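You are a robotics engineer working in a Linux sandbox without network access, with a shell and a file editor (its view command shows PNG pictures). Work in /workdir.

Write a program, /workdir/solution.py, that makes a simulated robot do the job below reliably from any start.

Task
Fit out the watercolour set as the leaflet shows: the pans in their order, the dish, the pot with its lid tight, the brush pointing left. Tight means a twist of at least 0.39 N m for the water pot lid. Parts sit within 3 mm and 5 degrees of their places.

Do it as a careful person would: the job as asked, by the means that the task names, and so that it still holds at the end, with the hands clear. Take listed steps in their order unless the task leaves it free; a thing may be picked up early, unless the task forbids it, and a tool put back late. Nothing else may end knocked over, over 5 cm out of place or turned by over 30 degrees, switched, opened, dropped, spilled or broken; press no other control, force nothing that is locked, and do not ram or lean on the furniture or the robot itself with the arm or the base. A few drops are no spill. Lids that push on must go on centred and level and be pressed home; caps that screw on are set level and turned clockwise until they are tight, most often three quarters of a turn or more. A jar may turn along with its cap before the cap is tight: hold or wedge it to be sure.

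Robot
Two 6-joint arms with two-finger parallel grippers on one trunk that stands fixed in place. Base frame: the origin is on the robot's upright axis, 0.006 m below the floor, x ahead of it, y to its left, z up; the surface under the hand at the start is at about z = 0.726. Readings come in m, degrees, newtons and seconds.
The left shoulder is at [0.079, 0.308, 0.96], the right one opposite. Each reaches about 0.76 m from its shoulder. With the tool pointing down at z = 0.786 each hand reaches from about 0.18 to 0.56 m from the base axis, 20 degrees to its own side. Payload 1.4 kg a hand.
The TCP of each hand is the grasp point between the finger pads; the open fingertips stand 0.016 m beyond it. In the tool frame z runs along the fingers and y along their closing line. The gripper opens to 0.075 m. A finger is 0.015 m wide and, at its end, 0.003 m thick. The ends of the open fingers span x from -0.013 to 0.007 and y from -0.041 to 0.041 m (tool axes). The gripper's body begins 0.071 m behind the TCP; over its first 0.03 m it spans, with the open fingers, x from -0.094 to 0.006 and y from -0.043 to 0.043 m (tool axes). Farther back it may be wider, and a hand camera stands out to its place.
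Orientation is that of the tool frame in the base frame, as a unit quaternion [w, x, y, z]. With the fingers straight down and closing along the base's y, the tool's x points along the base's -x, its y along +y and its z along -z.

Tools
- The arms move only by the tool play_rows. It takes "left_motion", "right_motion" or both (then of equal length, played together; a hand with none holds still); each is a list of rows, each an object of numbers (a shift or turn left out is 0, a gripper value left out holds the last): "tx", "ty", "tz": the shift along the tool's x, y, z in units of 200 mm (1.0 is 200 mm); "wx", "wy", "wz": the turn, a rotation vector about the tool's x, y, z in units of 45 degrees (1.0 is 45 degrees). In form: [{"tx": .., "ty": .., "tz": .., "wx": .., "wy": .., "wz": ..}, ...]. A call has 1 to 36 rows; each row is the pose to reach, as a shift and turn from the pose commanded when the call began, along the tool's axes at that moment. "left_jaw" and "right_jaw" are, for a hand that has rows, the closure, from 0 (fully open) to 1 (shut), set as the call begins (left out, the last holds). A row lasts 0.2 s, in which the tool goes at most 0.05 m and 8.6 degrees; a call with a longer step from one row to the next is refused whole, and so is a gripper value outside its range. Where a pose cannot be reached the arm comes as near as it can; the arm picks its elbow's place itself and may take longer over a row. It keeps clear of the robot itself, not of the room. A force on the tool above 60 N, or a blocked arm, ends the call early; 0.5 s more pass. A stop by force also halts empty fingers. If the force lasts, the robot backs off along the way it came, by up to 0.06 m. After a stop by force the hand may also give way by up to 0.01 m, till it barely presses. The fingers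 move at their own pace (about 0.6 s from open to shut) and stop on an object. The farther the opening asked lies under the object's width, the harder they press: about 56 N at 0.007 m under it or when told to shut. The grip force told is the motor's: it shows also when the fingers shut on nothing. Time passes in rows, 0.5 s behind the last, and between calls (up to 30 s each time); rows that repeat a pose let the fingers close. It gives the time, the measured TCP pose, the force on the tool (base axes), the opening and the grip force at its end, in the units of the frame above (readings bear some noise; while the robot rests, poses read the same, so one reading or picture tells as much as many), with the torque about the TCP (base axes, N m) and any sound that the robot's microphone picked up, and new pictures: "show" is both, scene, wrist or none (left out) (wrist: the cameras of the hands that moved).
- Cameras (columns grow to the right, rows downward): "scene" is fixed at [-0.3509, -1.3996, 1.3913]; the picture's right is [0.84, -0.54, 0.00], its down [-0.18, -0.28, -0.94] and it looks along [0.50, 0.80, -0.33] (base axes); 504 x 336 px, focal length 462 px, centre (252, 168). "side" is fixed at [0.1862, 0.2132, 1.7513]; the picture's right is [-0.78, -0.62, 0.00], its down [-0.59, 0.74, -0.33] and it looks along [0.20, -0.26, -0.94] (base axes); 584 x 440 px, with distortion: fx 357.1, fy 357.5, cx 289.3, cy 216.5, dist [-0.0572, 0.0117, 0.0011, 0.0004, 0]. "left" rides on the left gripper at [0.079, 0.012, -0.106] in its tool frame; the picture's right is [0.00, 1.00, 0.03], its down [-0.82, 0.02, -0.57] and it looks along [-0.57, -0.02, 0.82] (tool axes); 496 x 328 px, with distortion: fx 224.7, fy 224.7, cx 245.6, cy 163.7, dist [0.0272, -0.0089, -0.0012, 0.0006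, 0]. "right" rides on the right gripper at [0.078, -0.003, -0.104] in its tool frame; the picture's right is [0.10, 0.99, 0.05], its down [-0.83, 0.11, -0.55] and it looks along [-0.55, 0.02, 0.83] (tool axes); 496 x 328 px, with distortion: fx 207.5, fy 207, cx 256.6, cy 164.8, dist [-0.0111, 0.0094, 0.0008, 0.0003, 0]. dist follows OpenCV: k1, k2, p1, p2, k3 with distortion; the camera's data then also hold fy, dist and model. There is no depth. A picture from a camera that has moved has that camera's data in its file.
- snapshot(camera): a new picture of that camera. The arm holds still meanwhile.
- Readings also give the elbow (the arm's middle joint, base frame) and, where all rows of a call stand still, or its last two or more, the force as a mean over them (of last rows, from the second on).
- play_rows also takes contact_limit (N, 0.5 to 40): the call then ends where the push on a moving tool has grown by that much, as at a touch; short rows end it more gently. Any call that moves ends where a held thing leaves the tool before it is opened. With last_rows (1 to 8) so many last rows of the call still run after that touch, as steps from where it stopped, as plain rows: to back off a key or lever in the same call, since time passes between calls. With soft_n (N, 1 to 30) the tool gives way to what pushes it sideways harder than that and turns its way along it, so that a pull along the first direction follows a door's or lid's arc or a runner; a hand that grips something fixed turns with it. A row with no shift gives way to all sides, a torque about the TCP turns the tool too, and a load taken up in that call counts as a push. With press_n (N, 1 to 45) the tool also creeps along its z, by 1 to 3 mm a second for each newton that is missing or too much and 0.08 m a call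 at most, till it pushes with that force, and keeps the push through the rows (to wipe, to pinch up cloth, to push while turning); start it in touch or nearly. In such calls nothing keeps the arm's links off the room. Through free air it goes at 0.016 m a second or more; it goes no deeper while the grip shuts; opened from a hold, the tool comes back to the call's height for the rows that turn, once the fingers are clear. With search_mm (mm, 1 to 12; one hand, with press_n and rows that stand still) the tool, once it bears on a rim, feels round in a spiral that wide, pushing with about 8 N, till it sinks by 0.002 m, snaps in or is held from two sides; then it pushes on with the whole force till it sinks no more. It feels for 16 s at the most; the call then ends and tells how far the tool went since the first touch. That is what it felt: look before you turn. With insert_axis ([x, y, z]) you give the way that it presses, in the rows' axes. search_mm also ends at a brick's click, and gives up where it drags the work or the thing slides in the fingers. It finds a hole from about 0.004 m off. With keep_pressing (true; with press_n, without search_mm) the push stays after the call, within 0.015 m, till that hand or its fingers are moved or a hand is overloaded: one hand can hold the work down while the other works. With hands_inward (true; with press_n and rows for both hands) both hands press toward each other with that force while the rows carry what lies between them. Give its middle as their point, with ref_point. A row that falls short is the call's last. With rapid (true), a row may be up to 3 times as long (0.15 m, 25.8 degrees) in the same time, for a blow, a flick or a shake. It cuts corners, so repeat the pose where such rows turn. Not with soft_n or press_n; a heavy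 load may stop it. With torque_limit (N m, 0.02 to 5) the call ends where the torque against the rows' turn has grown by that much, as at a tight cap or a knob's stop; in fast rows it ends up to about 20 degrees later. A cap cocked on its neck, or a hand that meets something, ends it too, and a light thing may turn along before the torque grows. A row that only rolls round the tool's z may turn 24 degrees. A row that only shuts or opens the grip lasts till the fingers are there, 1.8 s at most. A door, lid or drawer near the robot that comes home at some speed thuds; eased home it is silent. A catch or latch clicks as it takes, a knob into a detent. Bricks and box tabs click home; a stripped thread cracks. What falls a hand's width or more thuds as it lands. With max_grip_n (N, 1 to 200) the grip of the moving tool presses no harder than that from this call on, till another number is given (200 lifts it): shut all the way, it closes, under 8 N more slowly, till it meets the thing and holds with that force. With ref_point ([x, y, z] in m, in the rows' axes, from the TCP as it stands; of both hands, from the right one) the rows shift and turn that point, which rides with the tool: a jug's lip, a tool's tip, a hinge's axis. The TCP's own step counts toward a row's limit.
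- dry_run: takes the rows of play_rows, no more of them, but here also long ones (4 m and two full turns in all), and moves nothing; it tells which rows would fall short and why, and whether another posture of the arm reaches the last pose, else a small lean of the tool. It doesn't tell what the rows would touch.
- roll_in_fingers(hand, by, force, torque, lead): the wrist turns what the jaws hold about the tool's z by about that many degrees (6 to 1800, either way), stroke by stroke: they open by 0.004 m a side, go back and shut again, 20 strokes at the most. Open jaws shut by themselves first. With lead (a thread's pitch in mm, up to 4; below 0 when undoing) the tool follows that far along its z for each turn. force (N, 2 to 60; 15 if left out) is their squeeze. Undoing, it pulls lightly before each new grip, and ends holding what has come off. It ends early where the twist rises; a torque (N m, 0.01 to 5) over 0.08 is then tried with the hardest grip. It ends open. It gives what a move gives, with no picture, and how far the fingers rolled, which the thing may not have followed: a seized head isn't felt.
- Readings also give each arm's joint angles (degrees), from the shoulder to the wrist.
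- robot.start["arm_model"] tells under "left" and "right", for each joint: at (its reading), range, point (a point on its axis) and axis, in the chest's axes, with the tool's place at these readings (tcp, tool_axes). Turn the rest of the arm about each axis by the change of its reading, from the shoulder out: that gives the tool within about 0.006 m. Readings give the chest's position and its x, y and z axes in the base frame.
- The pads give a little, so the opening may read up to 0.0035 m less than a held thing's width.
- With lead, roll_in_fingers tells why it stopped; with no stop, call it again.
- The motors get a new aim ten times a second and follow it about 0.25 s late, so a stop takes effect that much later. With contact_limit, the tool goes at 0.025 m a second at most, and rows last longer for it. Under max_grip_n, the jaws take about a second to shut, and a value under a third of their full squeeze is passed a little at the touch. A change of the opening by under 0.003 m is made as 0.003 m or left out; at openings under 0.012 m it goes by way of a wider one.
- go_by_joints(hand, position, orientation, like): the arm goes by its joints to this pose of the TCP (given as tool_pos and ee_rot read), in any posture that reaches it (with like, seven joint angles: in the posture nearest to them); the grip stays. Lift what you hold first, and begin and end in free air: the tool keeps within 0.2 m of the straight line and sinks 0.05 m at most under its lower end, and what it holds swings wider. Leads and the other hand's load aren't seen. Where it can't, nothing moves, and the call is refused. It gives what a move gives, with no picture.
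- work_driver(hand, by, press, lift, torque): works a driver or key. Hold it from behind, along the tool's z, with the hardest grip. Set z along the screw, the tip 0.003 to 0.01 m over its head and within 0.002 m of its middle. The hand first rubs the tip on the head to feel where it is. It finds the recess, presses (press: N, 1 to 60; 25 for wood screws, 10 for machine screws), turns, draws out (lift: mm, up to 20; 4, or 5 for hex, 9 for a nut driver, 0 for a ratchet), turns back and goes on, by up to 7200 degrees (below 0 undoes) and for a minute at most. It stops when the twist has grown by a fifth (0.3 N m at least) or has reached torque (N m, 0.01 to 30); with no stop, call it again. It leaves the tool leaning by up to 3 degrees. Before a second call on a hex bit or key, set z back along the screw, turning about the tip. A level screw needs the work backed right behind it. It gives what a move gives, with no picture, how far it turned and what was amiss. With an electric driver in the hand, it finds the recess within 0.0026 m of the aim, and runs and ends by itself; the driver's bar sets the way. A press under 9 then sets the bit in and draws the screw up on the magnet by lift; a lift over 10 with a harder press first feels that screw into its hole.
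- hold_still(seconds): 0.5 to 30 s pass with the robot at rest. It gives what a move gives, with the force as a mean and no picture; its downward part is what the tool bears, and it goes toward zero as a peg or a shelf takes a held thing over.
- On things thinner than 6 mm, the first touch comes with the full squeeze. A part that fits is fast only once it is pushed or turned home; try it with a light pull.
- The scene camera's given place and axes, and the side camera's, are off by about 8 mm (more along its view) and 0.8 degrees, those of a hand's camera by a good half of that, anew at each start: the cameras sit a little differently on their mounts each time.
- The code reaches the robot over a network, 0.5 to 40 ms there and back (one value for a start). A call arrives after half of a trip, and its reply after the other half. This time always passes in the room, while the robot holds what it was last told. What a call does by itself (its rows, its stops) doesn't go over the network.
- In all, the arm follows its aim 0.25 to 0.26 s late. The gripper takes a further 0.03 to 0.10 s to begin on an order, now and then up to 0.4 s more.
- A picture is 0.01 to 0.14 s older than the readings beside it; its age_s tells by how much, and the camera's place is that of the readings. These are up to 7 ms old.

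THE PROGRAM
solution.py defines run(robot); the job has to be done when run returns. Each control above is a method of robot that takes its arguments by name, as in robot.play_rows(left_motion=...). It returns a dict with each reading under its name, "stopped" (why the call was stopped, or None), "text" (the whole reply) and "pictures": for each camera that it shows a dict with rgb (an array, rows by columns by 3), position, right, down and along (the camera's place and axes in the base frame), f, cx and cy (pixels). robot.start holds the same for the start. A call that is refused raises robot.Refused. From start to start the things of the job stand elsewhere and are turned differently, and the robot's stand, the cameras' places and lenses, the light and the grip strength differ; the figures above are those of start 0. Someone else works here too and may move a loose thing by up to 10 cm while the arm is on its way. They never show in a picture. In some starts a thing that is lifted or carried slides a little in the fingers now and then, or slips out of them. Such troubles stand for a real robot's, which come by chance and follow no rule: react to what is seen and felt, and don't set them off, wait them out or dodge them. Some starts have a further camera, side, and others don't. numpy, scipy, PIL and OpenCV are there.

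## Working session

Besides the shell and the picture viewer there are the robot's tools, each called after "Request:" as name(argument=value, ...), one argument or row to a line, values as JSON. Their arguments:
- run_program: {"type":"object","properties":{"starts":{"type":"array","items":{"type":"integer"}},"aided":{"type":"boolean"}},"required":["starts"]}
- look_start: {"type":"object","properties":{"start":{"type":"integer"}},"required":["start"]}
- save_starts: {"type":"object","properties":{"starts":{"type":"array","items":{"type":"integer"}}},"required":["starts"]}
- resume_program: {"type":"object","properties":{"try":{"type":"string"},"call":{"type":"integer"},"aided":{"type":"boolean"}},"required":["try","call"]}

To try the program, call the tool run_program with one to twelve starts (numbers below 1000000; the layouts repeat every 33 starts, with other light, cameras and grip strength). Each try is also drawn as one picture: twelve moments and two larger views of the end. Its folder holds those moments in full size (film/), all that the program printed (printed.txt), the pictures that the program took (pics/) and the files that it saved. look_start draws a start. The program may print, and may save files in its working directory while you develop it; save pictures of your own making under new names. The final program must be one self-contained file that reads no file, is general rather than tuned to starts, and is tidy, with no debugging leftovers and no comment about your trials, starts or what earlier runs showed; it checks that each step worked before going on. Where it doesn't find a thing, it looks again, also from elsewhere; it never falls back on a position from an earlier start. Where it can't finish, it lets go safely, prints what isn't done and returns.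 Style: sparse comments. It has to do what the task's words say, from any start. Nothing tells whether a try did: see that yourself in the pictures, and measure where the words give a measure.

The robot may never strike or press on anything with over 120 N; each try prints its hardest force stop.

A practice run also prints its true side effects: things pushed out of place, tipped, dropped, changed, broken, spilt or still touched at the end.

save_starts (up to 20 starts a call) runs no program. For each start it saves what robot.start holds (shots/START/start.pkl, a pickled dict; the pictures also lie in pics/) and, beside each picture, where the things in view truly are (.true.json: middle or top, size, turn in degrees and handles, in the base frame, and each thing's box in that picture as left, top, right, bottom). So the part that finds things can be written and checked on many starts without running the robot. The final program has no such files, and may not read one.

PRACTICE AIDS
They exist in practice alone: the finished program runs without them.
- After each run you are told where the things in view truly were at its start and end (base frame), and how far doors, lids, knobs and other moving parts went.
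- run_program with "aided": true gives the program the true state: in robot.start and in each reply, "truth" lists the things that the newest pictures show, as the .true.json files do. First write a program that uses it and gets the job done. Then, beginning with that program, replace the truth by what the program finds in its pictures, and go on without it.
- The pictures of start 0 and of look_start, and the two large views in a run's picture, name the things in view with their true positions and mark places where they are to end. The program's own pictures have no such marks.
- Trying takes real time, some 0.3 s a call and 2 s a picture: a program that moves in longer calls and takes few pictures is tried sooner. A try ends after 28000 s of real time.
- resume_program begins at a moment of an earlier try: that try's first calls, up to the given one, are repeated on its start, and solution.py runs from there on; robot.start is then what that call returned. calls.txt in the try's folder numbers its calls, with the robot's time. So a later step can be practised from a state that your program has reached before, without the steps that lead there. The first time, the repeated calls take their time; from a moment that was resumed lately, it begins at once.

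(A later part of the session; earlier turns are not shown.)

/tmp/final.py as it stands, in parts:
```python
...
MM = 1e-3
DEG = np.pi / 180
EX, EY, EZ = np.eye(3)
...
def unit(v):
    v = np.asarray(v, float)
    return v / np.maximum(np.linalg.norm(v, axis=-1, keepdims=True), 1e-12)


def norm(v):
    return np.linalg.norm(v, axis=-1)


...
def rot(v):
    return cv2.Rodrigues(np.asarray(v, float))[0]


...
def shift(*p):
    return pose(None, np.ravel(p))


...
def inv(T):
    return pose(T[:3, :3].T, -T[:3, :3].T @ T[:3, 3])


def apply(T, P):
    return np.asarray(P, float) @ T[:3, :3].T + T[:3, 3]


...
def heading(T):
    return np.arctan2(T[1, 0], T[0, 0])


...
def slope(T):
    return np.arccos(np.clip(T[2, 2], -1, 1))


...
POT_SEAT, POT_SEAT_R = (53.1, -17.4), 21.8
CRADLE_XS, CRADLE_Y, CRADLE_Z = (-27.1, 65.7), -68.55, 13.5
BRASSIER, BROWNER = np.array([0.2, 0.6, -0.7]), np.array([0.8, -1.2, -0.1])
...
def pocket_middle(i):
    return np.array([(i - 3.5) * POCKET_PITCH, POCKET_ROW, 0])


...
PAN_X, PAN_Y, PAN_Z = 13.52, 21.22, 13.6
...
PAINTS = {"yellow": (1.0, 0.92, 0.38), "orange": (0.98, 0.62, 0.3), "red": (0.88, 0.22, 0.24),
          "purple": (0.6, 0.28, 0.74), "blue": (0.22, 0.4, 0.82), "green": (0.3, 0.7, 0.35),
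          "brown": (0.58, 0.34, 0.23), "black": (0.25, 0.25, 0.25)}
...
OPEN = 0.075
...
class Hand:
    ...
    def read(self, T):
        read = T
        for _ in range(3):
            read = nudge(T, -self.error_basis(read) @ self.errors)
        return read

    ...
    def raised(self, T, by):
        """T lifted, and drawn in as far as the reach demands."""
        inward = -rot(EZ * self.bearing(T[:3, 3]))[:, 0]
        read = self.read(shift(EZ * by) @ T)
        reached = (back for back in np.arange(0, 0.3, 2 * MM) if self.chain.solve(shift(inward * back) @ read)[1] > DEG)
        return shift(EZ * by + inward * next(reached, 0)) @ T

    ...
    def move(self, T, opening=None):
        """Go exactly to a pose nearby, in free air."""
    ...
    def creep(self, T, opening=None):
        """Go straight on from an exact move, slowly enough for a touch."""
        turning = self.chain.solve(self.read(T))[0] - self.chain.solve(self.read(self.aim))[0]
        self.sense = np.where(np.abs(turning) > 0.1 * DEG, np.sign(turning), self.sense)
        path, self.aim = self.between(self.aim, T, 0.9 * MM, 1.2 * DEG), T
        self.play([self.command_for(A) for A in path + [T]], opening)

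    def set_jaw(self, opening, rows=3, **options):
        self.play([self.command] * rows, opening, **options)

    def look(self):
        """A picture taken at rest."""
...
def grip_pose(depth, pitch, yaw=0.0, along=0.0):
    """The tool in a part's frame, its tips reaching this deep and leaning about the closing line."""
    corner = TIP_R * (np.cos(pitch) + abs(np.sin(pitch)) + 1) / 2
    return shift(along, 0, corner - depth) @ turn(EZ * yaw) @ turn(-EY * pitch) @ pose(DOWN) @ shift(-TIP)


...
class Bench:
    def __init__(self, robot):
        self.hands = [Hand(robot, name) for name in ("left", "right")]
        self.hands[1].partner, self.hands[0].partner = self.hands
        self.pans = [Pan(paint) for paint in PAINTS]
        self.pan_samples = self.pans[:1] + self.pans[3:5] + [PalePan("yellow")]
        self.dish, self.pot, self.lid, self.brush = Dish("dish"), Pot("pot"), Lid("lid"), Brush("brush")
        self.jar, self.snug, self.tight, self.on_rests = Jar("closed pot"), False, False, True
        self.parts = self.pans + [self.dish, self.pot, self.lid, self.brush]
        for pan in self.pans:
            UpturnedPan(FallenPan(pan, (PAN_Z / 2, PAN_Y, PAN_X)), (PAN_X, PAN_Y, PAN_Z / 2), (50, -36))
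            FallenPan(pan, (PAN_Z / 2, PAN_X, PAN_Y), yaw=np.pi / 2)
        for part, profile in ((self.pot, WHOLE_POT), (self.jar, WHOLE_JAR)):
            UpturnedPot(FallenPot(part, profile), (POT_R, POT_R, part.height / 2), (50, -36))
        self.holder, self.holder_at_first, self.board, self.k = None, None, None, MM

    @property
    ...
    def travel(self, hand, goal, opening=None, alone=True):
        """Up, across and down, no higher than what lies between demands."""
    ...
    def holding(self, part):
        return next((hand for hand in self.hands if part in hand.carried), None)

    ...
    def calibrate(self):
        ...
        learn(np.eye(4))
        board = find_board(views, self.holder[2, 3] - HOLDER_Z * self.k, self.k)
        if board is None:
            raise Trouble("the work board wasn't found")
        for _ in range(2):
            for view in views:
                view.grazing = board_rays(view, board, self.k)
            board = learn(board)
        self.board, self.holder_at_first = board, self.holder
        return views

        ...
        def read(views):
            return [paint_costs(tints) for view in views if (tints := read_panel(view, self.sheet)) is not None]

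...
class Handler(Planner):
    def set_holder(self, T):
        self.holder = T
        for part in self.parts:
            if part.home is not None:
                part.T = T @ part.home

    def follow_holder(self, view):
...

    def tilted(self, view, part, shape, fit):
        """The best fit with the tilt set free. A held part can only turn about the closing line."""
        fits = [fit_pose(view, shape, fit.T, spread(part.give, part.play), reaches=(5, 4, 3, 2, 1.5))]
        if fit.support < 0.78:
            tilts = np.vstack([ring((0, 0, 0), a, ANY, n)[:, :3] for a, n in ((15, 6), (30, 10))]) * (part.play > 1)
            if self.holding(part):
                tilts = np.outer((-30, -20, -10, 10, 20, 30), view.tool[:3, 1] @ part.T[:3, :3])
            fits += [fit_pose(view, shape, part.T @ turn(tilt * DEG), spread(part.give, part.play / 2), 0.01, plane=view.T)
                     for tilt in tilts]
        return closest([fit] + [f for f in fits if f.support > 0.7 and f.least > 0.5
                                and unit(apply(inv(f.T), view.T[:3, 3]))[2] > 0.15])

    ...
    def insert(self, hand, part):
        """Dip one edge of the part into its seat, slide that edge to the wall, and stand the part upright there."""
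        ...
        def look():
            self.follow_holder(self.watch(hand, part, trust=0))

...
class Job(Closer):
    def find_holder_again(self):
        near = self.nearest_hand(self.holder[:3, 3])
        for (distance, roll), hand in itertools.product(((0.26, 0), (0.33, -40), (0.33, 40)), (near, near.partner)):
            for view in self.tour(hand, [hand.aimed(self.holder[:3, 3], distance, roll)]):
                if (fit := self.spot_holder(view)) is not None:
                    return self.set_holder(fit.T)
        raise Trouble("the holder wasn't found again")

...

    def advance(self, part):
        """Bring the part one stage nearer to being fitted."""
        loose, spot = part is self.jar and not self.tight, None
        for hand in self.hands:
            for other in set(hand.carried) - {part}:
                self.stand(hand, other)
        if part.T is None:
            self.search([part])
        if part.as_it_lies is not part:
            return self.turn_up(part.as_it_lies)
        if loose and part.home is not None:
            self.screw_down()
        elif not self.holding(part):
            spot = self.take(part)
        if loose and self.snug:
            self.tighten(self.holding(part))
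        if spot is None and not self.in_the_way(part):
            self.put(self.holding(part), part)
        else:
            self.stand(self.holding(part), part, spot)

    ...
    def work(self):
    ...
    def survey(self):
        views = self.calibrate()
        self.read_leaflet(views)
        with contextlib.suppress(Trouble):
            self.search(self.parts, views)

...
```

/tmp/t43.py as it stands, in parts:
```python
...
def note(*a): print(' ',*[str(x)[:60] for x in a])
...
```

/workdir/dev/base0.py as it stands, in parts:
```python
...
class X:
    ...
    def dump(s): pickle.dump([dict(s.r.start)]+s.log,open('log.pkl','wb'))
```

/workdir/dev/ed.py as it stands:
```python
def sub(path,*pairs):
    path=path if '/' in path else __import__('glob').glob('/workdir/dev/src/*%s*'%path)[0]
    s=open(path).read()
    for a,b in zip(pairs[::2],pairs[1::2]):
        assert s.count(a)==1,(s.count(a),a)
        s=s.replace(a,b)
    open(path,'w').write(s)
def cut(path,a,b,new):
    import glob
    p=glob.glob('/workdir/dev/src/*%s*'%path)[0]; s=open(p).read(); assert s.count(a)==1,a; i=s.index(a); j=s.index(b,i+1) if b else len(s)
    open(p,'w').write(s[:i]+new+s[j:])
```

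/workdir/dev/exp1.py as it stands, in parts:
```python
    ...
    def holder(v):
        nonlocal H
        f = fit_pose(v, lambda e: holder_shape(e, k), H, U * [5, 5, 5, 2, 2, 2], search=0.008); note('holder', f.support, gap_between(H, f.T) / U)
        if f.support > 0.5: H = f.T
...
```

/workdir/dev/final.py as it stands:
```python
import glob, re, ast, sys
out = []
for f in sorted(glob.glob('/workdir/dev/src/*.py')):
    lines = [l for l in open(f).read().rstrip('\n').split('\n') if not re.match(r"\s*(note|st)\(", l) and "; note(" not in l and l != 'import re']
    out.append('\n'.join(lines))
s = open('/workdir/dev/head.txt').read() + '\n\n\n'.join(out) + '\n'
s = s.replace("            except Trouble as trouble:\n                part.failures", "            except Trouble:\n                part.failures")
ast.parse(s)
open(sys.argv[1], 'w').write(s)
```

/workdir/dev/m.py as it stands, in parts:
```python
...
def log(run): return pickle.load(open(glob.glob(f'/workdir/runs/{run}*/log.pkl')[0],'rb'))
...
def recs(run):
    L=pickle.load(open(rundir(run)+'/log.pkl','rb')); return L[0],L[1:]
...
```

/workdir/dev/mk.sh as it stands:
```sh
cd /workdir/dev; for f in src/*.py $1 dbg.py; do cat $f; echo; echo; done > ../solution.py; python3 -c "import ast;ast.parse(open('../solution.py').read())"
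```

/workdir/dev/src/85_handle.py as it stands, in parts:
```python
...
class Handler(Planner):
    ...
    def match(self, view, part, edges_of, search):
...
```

```bash
cd /workdir/dev; cat > /tmp/e42.py <<'E'
import sys; sys.path.insert(0,'/workdir/dev')
from ed import *
sub('40_','''CRADLE_XS, CRADLE_Y, CRADLE_Z =''','''WEB, WEB_WIDTH = (2.45, -17.4, 0), 57.7  # the wood between those two seats
CRADLE_XS, CRADLE_Y, CRADLE_Z =''')
sub('70_','''        self.holder, self.holder_at_first, self.board, self.k = None, None, None, MM
''','''        self.holder, self.berth, self.slides, self.board, self.k = None, None, 0, None, MM
''',
'''        self.board, self.holder_at_first = board, self.holder
''','''        # The holder is to stay where it is, unless a pocket lies too near the trunk for a hand.
        nearest = min(apply(self.holder, pocket_middle(i) * self.k)[0] for i in (0, 7))
        self.board, self.berth = board, shift(np.clip(0.245 - nearest, 0, 0.024), 0, 0) @ self.holder
''')
sub('85_','self.holder_at_first','self.berth',
'''    def tilted(self, view, part, shape, fit):
''','''    def slide_holder(self, d):
        """Slide the holder by the web between its round seats, if these are empty and a hand gets there."""
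        def tool(grip, above):
            return self.holder @ shift(np.array(WEB) * self.k + EZ * above * MM) @ grip

        def effort(hand, grip):
            return sum(self.effort(hand, shift(step) @ tool(grip, 7), OPEN, near, 0.5)
                       for step, near in ((0 * d, boxes), (d, boxes[3:4])))

        boxes = self.boxes()
        grips = [grip_pose(4.5 * MM, pitch * DEG, yaw * DEG) for pitch in (10, 0, 20, -10, 30, 38) for yaw in (-90, 90)]
        hand, grip = min(itertools.product(self.hands, grips), key=lambda hold: effort(*hold))
        note('SLIDE', d * 1000, hand.name, 180 - slope(grip) / DEG, effort(hand, grip))
        if effort(hand, grip) > 5:
            return
        self.travel(hand, hand.raised(tool(grip, 0), 0.04), OPEN)
        for above in (15, 15, 0):
            self.follow_holder(hand.look())
            hand.move(tool(grip, above))
        hand.set_jaw(0, 7, max_grip_n=20)
        note('web gap', hand.gap * 1000, WEB_WIDTH * self.k * 1000, hand.reply[hand.name + '_contact_force'])
        if hand.gap > WEB_WIDTH * self.k - 5 * MM:
            hand.creep(shift(d) @ hand.aim)
            self.set_holder(shift(d) @ self.holder)
        note('slid', hand.gap * 1000, hand.reply[hand.name + '_contact_force'])
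        hand.set_jaw(OPEN, 5)
        hand.step(EZ * 0.04)
        self.find_holder_again()

    def tilted(self, view, part, shape, fit):
''')
sub('90_','''    def advance(self, part):
''','''    def keep_holder(self):
        """Fitting the pans nudges the holder. Bring it back before it strays far."""
        d = (self.berth - self.holder)[:3, 3] * [1, 1, 0]
        if norm(d) > 0.02 and self.slides < 4:
            self.slides += 1
            self.slide_holder(d)

    def advance(self, part):
''',
'''        elif not self.holding(part):
''','''        elif not self.holding(part):
            self.keep_holder()
''')
E
python3 /tmp/e42.py; grep -n "def pocket_middle" -A2 src/*.py | cut -c1-140; cat > exp15.py <<'E'
def run(robot):
    job = Job(robot)
    job.survey()
    def tell(tag):
        T = {t['name']: t for t in robot.truth}
        print(tag, [(n[:12], T[n]['centre'], T[n]['yaw'], T[n]['tilt']) for n in T if 'holder' in n or 'board' in n], job.holder[:3, 3] * 1000)
    job.find_holder_again(); tell('first')
    nxt = job.next_part
    job.next_part = lambda: (p if (p := nxt()) in job.pans[:2] and p.failures < 2 else None)
    job.work(); tell('pans')
    for d in ((0.018, 0.018, 0), (-0.018, -0.018, 0)):
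        job.slide_holder(np.array(d)); tell(d)
E
sh mk.sh exp15.py; python3 final.py /tmp/final.py; python3 lint.py /tmp/final.py | grep -v "unused local"
```

```text
src/40_shapes.py:46:def pocket_middle(i):
src/40_shapes.py-47-    return np.array([(i - 3.5) * POCKET_PITCH, POCKET_ROW, 0])
src/40_shapes.py-48-
unused top ['run']
attrs never read set()
long []
```

Request:
run_program(
  starts=[27,23,29],
  aided=true,
)

```text
start 27: the program ran to its end; ended at 616 s after 473 calls; force stops 0; side effects: none; picture: runs/038_start27/film.png
truly, at the start (base frame, m): walnut paint holder middle [0.336, 0.178, 0.735], turned 20.0 degrees; yellow paint pan middle [0.449, 0.586, 0.718], turned 108.0 degrees; orange paint pan middle [0.323, 0.558, 0.718], turned 63.0 degrees; red paint pan middle [0.458, 0.376, 0.727], turned -155.0 degrees; purple paint pan middle [0.321, 0.383, 0.726], turned -66.0 degrees; blue paint pan middle [0.527, 0.494, 0.727], turned -5.0 degrees; green paint pan middle [0.437, 0.443, 0.727], turned 103.0 degrees; brown paint pan middle [0.196, 0.502, 0.718], turned 14.0 degrees; black paint pan middle [0.533, 0.436, 0.727], turned 159.0 degrees; mixing dish middle [0.504, 0.023, 0.729], turned 6.0 degrees; water pot middle [0.512, -0.093, 0.744], turned -34.0 degrees; red paint brush middle [0.652, 0.031, 0.735], turned -75.0 degrees; water pot lid middle [0.604, -0.035, 0.726], turned 91.0 degrees; small blue t-shirt middle [0.689, -0.211, 0.746], its own corners (two of the hem, then the upper outer ends) [[0.623, -0.227, 0.713], [0.677, -0.213, 0.713], [0.741, -0.294, 0.713], [0.613, -0.146, 0.717]], the middle of its top edge [0.78, -0.193, 0.713], 21% lying open
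truly, at the end (base frame, m): walnut paint holder middle [0.346, 0.171, 0.736], turned 19.0 degrees; yellow paint pan middle [0.225, 0.183, 0.735], turned -161.0 degrees; orange paint pan middle [0.255, 0.193, 0.737], turned 19.0 degrees; red paint pan middle [0.458, 0.376, 0.727], turned -155.0 degrees; purple paint pan middle [0.321, 0.383, 0.725], turned -67.0 degrees; blue paint pan middle [0.527, 0.494, 0.727], turned -5.0 degrees; green paint pan middle [0.437, 0.443, 0.727], turned 103.0 degrees; brown paint pan middle [0.196, 0.502, 0.718], turned 14.0 degrees; black paint pan middle [0.534, 0.436, 0.727], turned 159.0 degrees; mixing dish middle [0.504, 0.023, 0.729], turned 6.0 degrees; water pot middle [0.512, -0.093, 0.744], turned -34.0 degrees; red paint brush middle [0.652, 0.031, 0.735], turned -75.0 degrees; water pot lid middle [0.604, -0.035, 0.726], turned 91.0 degrees; watercolour work board middle [0.498, 0.225, 0.723], turned -75.0 degrees; watercolour leaflet middle [0.755, 0.219, 0.842], turned -75.0 degrees
first [('walnut paint', [0.336, 0.178, 0.735], 20.0, 3), ('watercolour ', [0.498, 0.225, 0.723], -75.0, 0)] [337.04 175.72 737.35]
pans [('walnut paint', [0.349, 0.174, 0.736], 20.0, 3), ('watercolour ', [0.498, 0.225, 0.723], -75.0, 0)] [350.36 171.77 739.15]
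(0.018, 0.018, 0) [('walnut paint', [0.359, 0.184, 0.736], 19.0, 3), ('watercolour ', [0.498, 0.225, 0.723], -75.0, 0)] [361.02 184.3  738.61]
(-0.018, -0.018, 0) [('walnut paint', [0.346, 0.171, 0.736], 19.0, 3), ('watercolour ', [0.498, 0.225, 0.723], -75.0, 0)] [347.96 171.36 738.35]

start 23: the program ran to its end; ended at 810 s after 595 calls; force stops 0; side effects: none; picture: runs/038_start23/film.png
truly, at the start (base frame, m): walnut paint holder middle [0.528, -0.16, 0.752], turned -95.0 degrees; yellow paint pan middle [0.635, 0.181, 0.741], turned 124.0 degrees; orange paint pan middle [0.545, 0.27, 0.732], turned -56.0 degrees; red paint pan middle [0.483, 0.034, 0.741], turned -16.0 degrees; purple paint pan middle [0.699, 0.108, 0.741], turned -10.0 degrees; blue paint pan middle [0.571, 0.088, 0.741], turned -73.0 degrees; green paint pan middle [0.561, 0.03, 0.741], turned -69.0 degrees; brown paint pan middle [0.622, 0.02, 0.741], turned 139.0 degrees; black paint pan middle [0.475, 0.139, 0.741], turned 41.0 degrees; mixing dish middle [0.461, -0.339, 0.743], turned 11.0 degrees; water pot middle [0.454, -0.454, 0.759], turned 15.0 degrees; red paint brush middle [0.619, -0.384, 0.75], turned -98.0 degrees; water pot lid middle [0.517, -0.413, 0.74], turned 63.0 degrees; watercolour work board middle [0.552, -0.139, 0.737], turned -98.0 degrees
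truly, at the end (base frame, m): walnut paint holder middle [0.517, -0.165, 0.752], turned -92.0 degrees; yellow paint pan middle [0.573, -0.053, 0.757], turned -92.0 degrees; orange paint pan middle [0.571, -0.086, 0.757], turned -92.0 degrees; red paint pan middle [0.483, 0.034, 0.741], turned -16.0 degrees; purple paint pan middle [0.699, 0.108, 0.741], turned -10.0 degrees; blue paint pan middle [0.571, 0.088, 0.741], turned -73.0 degrees; green paint pan middle [0.561, 0.03, 0.741], turned -69.0 degrees; brown paint pan middle [0.622, 0.02, 0.741], turned 139.0 degrees; black paint pan middle [0.475, 0.139, 0.741], turned 41.0 degrees; mixing dish middle [0.461, -0.339, 0.743], turned 11.0 degrees; water pot middle [0.454, -0.454, 0.759], turned 15.0 degrees; red paint brush middle [0.619, -0.384, 0.75], turned -98.0 degrees; water pot lid middle [0.517, -0.413, 0.74], turned 63.0 degrees; watercolour work board middle [0.552, -0.139, 0.737], turned -98.0 degrees; watercolour leaflet middle [0.786, -0.208, 0.854], turned -99.0 degrees
first [('walnut paint', [0.528, -0.16, 0.752], -95.0, 0), ('watercolour ', [0.552, -0.139, 0.737], -98.0, 0)] [ 525.95 -161.06  754.1 ]
pans [('walnut paint', [0.514, -0.169, 0.752], -93.0, 0), ('watercolour ', [0.552, -0.139, 0.737], -98.0, 0)] [ 511.63 -170.29  755.05]
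(0.018, 0.018, 0) [('walnut paint', [0.529, -0.152, 0.752], -93.0, 0), ('watercolour ', [0.552, -0.139, 0.737], -98.0, 0)] [ 526.64 -152.07  754.76]
(-0.018, -0.018, 0) [('walnut paint', [0.517, -0.165, 0.752], -92.0, 0), ('watercolour ', [0.552, -0.139, 0.737], -98.0, 0)] [ 514.48 -164.59  754.21]

start 29: the program ran to its end; ended at 460 s after 308 calls; force stops 0; side effects: none; picture: runs/038_start29/film.png
truly, at the start (base frame, m): walnut paint holder middle [0.339, 0.004, 0.747], turned 95.0 degrees; yellow paint pan middle [0.563, 0.224, 0.739], turned -75.0 degrees; orange paint pan middle [0.317, 0.383, 0.73], turned 17.0 degrees; red paint pan middle [0.422, 0.219, 0.739], turned -95.0 degrees; purple paint pan middle [0.398, 0.286, 0.739], turned -4.0 degrees; blue paint pan middle [0.471, 0.256, 0.739], turned -110.0 degrees; green paint pan middle [0.496, 0.195, 0.739], turned -82.0 degrees; brown paint pan middle [0.497, 0.354, 0.739], turned 141.0 degrees; black paint pan middle [0.578, 0.304, 0.739], turned 116.0 degrees; mixing dish middle [0.396, -0.187, 0.74], turned 24.0 degrees; water pot middle [0.408, -0.244, 0.756], turned 126.0 degrees; red paint brush middle [0.589, -0.192, 0.747], turned 89.0 degrees; water pot lid middle [0.538, -0.258, 0.738], turned 118.0 degrees; watercolour work board middle [0.495, 0.035, 0.735], turned -91.0 degrees; small blue t-shirt middle [0.58, -0.423, 0.758], its own corners (two of the hem, then the upper outer ends) [[0.512, -0.423, 0.725], [0.568, -0.422, 0.724], [0.611, -0.516, 0.724], [0.521, -0.342, 0.729]], the middle of its top edge [0.672, -0.427, 0.725], 21% lying open
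truly, at the end (base frame, m): walnut paint holder middle [0.335, -0.007, 0.747], turned 95.0 degrees; yellow paint pan middle [0.294, -0.12, 0.749], turned -85.0 degrees; orange paint pan middle [0.291, -0.089, 0.749], turned -85.0 degrees; red paint pan middle [0.423, 0.219, 0.739], turned -95.0 degrees; purple paint pan middle [0.398, 0.286, 0.739], turned -4.0 degrees; blue paint pan middle [0.472, 0.256, 0.739], turned -110.0 degrees; green paint pan middle [0.496, 0.195, 0.739], turned -82.0 degrees; brown paint pan middle [0.497, 0.354, 0.739], turned 141.0 degrees; black paint pan middle [0.578, 0.304, 0.739], turned 116.0 degrees; mixing dish middle [0.396, -0.187, 0.74], turned 24.0 degrees; water pot middle [0.408, -0.244, 0.756], turned 126.0 degrees; red paint brush middle [0.589, -0.191, 0.747], turned 89.0 degrees; water pot lid middle [0.538, -0.258, 0.738], turned 118.0 degrees; watercolour work board middle [0.495, 0.035, 0.735], turned -91.0 degrees; watercolour leaflet middle [0.746, -0.011, 0.851], turned -89.0 degrees
first [('walnut paint', [0.339, 0.004, 0.747], 95.0, 4), ('watercolour ', [0.495, 0.035, 0.735], -91.0, 0)] [326.5    3.99 750.9 ]
pans [('walnut paint', [0.337, 0.003, 0.747], 95.0, 4), ('watercolour ', [0.495, 0.035, 0.735], -91.0, 0)] [325.35   1.79 751.73]
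(0.018, 0.018, 0) [('walnut paint', [0.347, 0.013, 0.747], 95.0, 4), ('watercolour ', [0.495, 0.035, 0.735], -91.0, 0)] [333.81  11.54 751.1 ]
(-0.018, -0.018, 0) [('walnut paint', [0.335, -0.007, 0.747], 95.0, 4), ('watercolour ', [0.495, 0.035, 0.735], -91.0, 0)] [323.19  -6.43 750.51]
```

```bash
cd /workdir/dev; for s in 27 23 29; do echo == $s; grep "SLIDE\|web gap\|slid\|entry\|DONE\|TROUBLE\|CALL\|TRY\|Traceback" /workdir/runs/038_start$s/notes.txt | cut -c1-130; done; cat /tmp/t34.py | head -3 | cut -c1-100; python3 /tmp/t34.py 038_start23 038_start27 2>&1 | cut -c1-170 | head
```

```text
== 27
#40 SLIDE [23.94 1.26 -0. ] left 10 0
#43 web gap 57.5 57.7 [-1.2, 0.0, 8.7]
#43 slid 57.5 [-6.5, 0.2, 5.3]
#53 entry [-1 -1 0] 0.44 [ 0.37 7.24 inf 12.63]
#55 TRY yellow pan [-1 -1 0] off [-1.07 -0.42 0.52]
#55 DONE False
#58 TRY yellow pan [-1 -1 0] off [-0.53 -0.44 -0.13]
#59 DONE True
#60 SLIDE [28.11 11.01 -0. ] left 10 0
#63 web gap 57.5 57.7 [-0.9, 0.0, 8.8]
#63 slid 57.5 [-7.6, -0.9, 8.3]
#68 entry [ 1 -1 0] 0.585 [ 0.5 7.46 -0.42 -0.27]
#71 TRY orange pan [ 1 -1 0] off [ 0.28 -0.14 -0.1 ]
#72 DONE True
#73 SLIDE [18. 18. 0.] left 10 0
#76 web gap 57.5 57.7 [-5.6, 1.6, 6.9]
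#76 slid 57.5 [-5.9, -1.8, 5.5]
#77 SLIDE [-18. -18. 0.] left 10 0
#80 web gap 57.5 57.7 [-2.3, 2.0, 7.0]
#80 slid 57.5 [5.4, 0.5, 2.9]
== 23
#53 entry [ 1 -1 0] 1.18 [6.55 inf 0.33 inf]
#58 TRY yellow pan [ 1 -1 0] off [-0.2 -0.06 0.32]
#60 DONE False
#63 TRY yellow pan [ 1 -1 0] off [-0.48 -0.73 -1.03]
#64 DONE False
#67 TRY yellow pan [ 1 -1 0] off [ 0.61 -0.12 -0.09]
#69 DONE False
#71 TROUBLE the yellow pan doesn't go in
#80 entry [-1 -1 0] 0.182 [0.44 inf 0.86 6.48]
#82 TRY yellow pan [ 1 -1 0] off [-0.36 -0.32 1.11]
#83 DONE True
#93 entry [-1 -1 0] 0.686 [0.39 inf 0.95 inf]
#97 TRY orange pan [-1 -1 0] off [-0.72 0.43 0.55]
#98 DONE True
#99 SLIDE [18. 18. 0.] right 10 0
#102 web gap 58.8 59.1 [0.0, -0.4, 4.8]
#102 slid 58.8 [-9.1, -4.5, 2.1]
#103 SLIDE [-18. -18. 0.] right 10 0
#106 web gap 58.8 59.1 [0.3, -0.1, 3.6]
#106 slid 58.8 [8.4, 3.9, 1.3]
== 29
#44 entry [-1 1 0] 0.771 [0.2 0.01 0.14 0.18]
#48 TRY yellow pan [-1 1 0] off [-0.27 0.37 -0.3 ]
#49 DONE True
#54 entry [ 1 -1 0] 0 [ 7.06 0.23 -0.23 -0.02]
#57 TRY orange pan [ 1 -1 0] off [-0.24 -0.55 0.14]
#58 DONE True
#59 SLIDE [18. 18. 0.] left 10 0
#62 web gap 56.6 56.8 [0.7, -0.9, 4.1]
#62 slid 56.8 [-1.4, -6.2, 9.8]
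#63 SLIDE [-18. -18. 0.] left 10 0
#66 web gap 56.6 56.8 [-0.5, -0.3, 5.3]
#66 slid 56.6 [0.3, 2.2, 2.4]
import sys; sys.path.insert(0,'/workdir/dev')
from m import *
NAME={'dish':'mixing dish','pot':'water pot','closed pot':'water pot','lid':'water pot lid','brush':
23 #60 yello r p20 w43 (1 -1) off -0 -0 -3 -2 -2 -2 -3 -3 0 est -1.6 0.2 -0.7 r-0 2 0 true 1.3 0.9 8 t2/0 y0 
23 #64 yello r p20 w43 (1 -1) off -0 -1 -1 -2 -1 -3 0 1 est -4.3 8.1 4.3 r2 1 -1 true -1.2 9.7 11 t1/0 y-1 
23 #69 yello r p20 w43 (1 -1) off 1 -0 -2 -2 -3 -3 -3 1 est -1.5 -0.2 -0.7 r0 2 0 true 0.3 0.8 8 t2/0 y0 
27 #55 yello l p30 w42 (-1 -1) off -1 -0 -2 -2 0 -1 3 est 0.7 1.6 9.7 r7 -11 0 true 0.4 1.0 12 t15/3 y-1 (hover)
```

```bash
cd /workdir/dev; cat > /tmp/t45.py <<'E'
import sys,os,re; sys.path.insert(0,'/workdir/dev')
from m import *
rows=[]
for d in sorted(glob.glob('/workdir/runs/0[23]*/log.pkl')):
    run=d.split('/')[3]
    if int(run[:3])<28: continue
    st,L=recs(run); lines=open(os.path.dirname(d)+'/notes.txt').read().split('\n')
    first=False; grasp=None
    for n,l in enumerate(lines):
        if ' entry ' in l: first=True
        if re.match(r'#\d+ gap ',l): grasp=int(l.split()[0][1:])
        m_=re.match(r'#(\d+) TRY (\w+) pan \[\s*(-?\d)\s+(-?\d)',l)
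        if not m_ or not first: continue
        first=False
        i=int(m_[1]); r=L[i]; ok=next((x for x in lines[n:] if 'DONE' in x),'').endswith('True')
        tr={t['name']:t for t in r['reply'].get('truth',[])}
        a,h=tr.get(m_[2]+' paint pan'),tr.get('walnut paint holder')
        if not a or not h or 'follow' not in r or 'follow' not in L[i+1] or 'follow' not in L[grasp+1]: continue
        k=r['k']; T=r['follow'][-1]['T']; H=L[i+1]['follow'][0]['holder']
        est=apply(T,(0,0,-PAN_Z/2*k))-apply(H,(0,0,-3.7*k)); tru=rot(EZ*(heading(H)-h['yaw']*DEG))@(np.array(a['centre'])-h['centre'])
        e=(est-tru)*1000; sight=unit(T[:3,3]-r['T'][:3,3])
        g=L[grasp+1]; hold0=inv(g['tool'])@g['follow'][0]['prior']; drift=(T[:3,3]-(r['tool']@hold0)[:3,3])*1000
        way=H[:3,:3]@[int(m_[3]),int(m_[4]),0]
        rows.append((m_[2],ok,e@sight,drift@sight,np.sign(way@sight),run,i))
    del st,L
pickle.dump(rows,open('/tmp/t45.pkl','wb'))
rows=[r for r in rows if abs(r[2])<10]
for c in list(PAINTS)+[None]:
    R=[r for r in rows if c in (r[0],None)]; A=np.array([r[1:5] for r in R],float)
    print(c,len(R),'ok %.2f'%A[:,0].mean(),'err %.2f±%.2f'%(A[:,1].mean(),A[:,1].std()),'drift %.2f±%.2f'%(A[:,2].mean(),A[:,2].std()),'nodrift %.2f±%.2f'%((A[:,1]-A[:,2]).mean(),(A[:,1]-A[:,2]).std()))
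for w in (-1,1):
    for lo,hi in ((-10,-2),(-2,-1),(-1,0),(0,1),(1,2),(2,10)):
        s=(A[:,3]==w)&(A[:,1]>=lo)&(A[:,1]<hi); print('way',w,lo,hi,int(A[s,0].sum()),'/',s.sum(),end=' | ')
    print()
E
python3 /tmp/t45.py 2>&1 | tail -12 | cut -c1-220
```

```text
yellow 30 ok 0.87 err -0.88±1.16 drift -0.14±0.72 nodrift -0.74±1.25
orange 27 ok 0.85 err -0.76±1.09 drift 0.05±0.74 nodrift -0.82±1.39
red 26 ok 0.96 err -0.72±0.82 drift -0.08±0.66 nodrift -0.64±1.12
purple 26 ok 0.85 err -0.95±0.69 drift 0.03±0.83 nodrift -0.98±1.19
blue 26 ok 0.88 err -0.88±0.75 drift 0.32±0.69 nodrift -1.20±0.95
green 26 ok 0.88 err -0.95±0.77 drift 0.23±0.91 nodrift -1.18±1.02
brown 28 ok 0.64 err -1.38±0.94 drift -0.19±0.76 nodrift -1.20±1.22
black 28 ok 0.89 err -1.03±1.04 drift -0.20±0.63 nodrift -0.83±1.26
None 217 ok 0.85 err -0.95±0.95 drift -0.00±0.77 nodrift -0.94±1.20
way -1 -10 -2 11 / 17 | way -1 -2 -1 26 / 33 | way -1 -1 0 41 / 45 | way -1 0 1 18 / 19 | way -1 1 2 0 / 0 | way -1 2 10 0 / 0 | 
way 1 -10 -2 9 / 15 | way 1 -2 -1 31 / 31 | way 1 -1 0 39 / 45 | way 1 0 1 9 / 10 | way 1 1 2 1 / 2 | way 1 2 10 0 / 0 | 
```

```bash
cd /workdir/dev; cat > /tmp/e43.py <<'E'
import sys; sys.path.insert(0,'/workdir/dev')
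from ed import *
sub('85_','''            hand.creep(shift(d) @ hand.aim)
''','''            hand.creep(shift(d + unit(d) * 5 * MM) @ hand.aim)  # the soft arm trails under the drag
''')
E
grep -q "trails under the drag" src/85_handle.py || python3 /tmp/e43.py; rm -rf /tmp/src_bak12; cp -r src /tmp/src_bak12; python3 final.py /workdir/solution.py; python3 lint.py /workdir/solution.py | grep -v "unused local"; cd /workdir; python3 -c "import solution"; cp solution.py dev/solution_v2.py; diff dev/solution_v1.py solution.py; md5sum solution.py
```

```text
unused top ['run']
attrs never read set()
long []
419a420
> WEB, WEB_WIDTH = (2.45, -17.4, 0), 57.7  # the wood between those two seats
1426c1427
<         self.holder, self.holder_at_first, self.board, self.k = None, None, None, MM
---
>         self.holder, self.berth, self.slides, self.board, self.k = None, None, 0, None, MM
1586c1587,1589
<         self.board, self.holder_at_first = board, self.holder
---
>         # The holder is to stay where it is, unless a pocket lies too near the trunk for a hand.
>         nearest = min(apply(self.holder, pocket_middle(i) * self.k)[0] for i in (0, 7))
>         self.board, self.berth = board, shift(np.clip(0.245 - nearest, 0, 0.024), 0, 0) @ self.holder
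1837a1841,1866
>     def slide_holder(self, d):
>         """Slide the holder by the web between its round seats, if these are empty and a hand gets there."""
>         def tool(grip, above):
>             return self.holder @ shift(np.array(WEB) * self.k + EZ * above * MM) @ grip
> 
>         def effort(hand, grip):
>             return sum(self.effort(hand, shift(step) @ tool(grip, 7), OPEN, near, 0.5)
>                        for step, near in ((0 * d, boxes), (d, boxes[3:4])))
> 
>         boxes = self.boxes()
>         grips = [grip_pose(4.5 * MM, pitch * DEG, yaw * DEG) for pitch in (10, 0, 20, -10, 30, 38) for yaw in (-90, 90)]
>         hand, grip = min(itertools.product(self.hands, grips), key=lambda hold: effort(*hold))
>         if effort(hand, grip) > 5:
>             return
>         self.travel(hand, hand.raised(tool(grip, 0), 0.04), OPEN)
>         for above in (15, 15, 0):
>             self.follow_holder(hand.look())
>             hand.move(tool(grip, above))
>         hand.set_jaw(0, 7, max_grip_n=20)
>         if hand.gap > WEB_WIDTH * self.k - 5 * MM:
>             hand.creep(shift(d + unit(d) * 5 * MM) @ hand.aim)  # the soft arm trails under the drag
>             self.set_holder(shift(d) @ self.holder)
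>         hand.set_jaw(OPEN, 5)
>         hand.step(EZ * 0.04)
>         self.find_holder_again()
> 
2083c2112
<         back = (inv(self.holder) @ self.holder_at_first @ part.seat(k) - part.seat(k))[:3, 3]
---
>         back = (inv(self.holder) @ self.berth @ part.seat(k) - part.seat(k))[:3, 3]
2317a2347,2353
>     def keep_holder(self):
>         """Fitting the pans nudges the holder. Bring it back before it strays far."""
>         d = (self.berth - self.holder)[:3, 3] * [1, 1, 0]
>         if norm(d) > 0.02 and self.slides < 4:
>             self.slides += 1
>             self.slide_holder(d)
> 
2330a2367
>             self.keep_holder()
2467c53e71c3bc34fb60dd7eaefae658  solution.py
```

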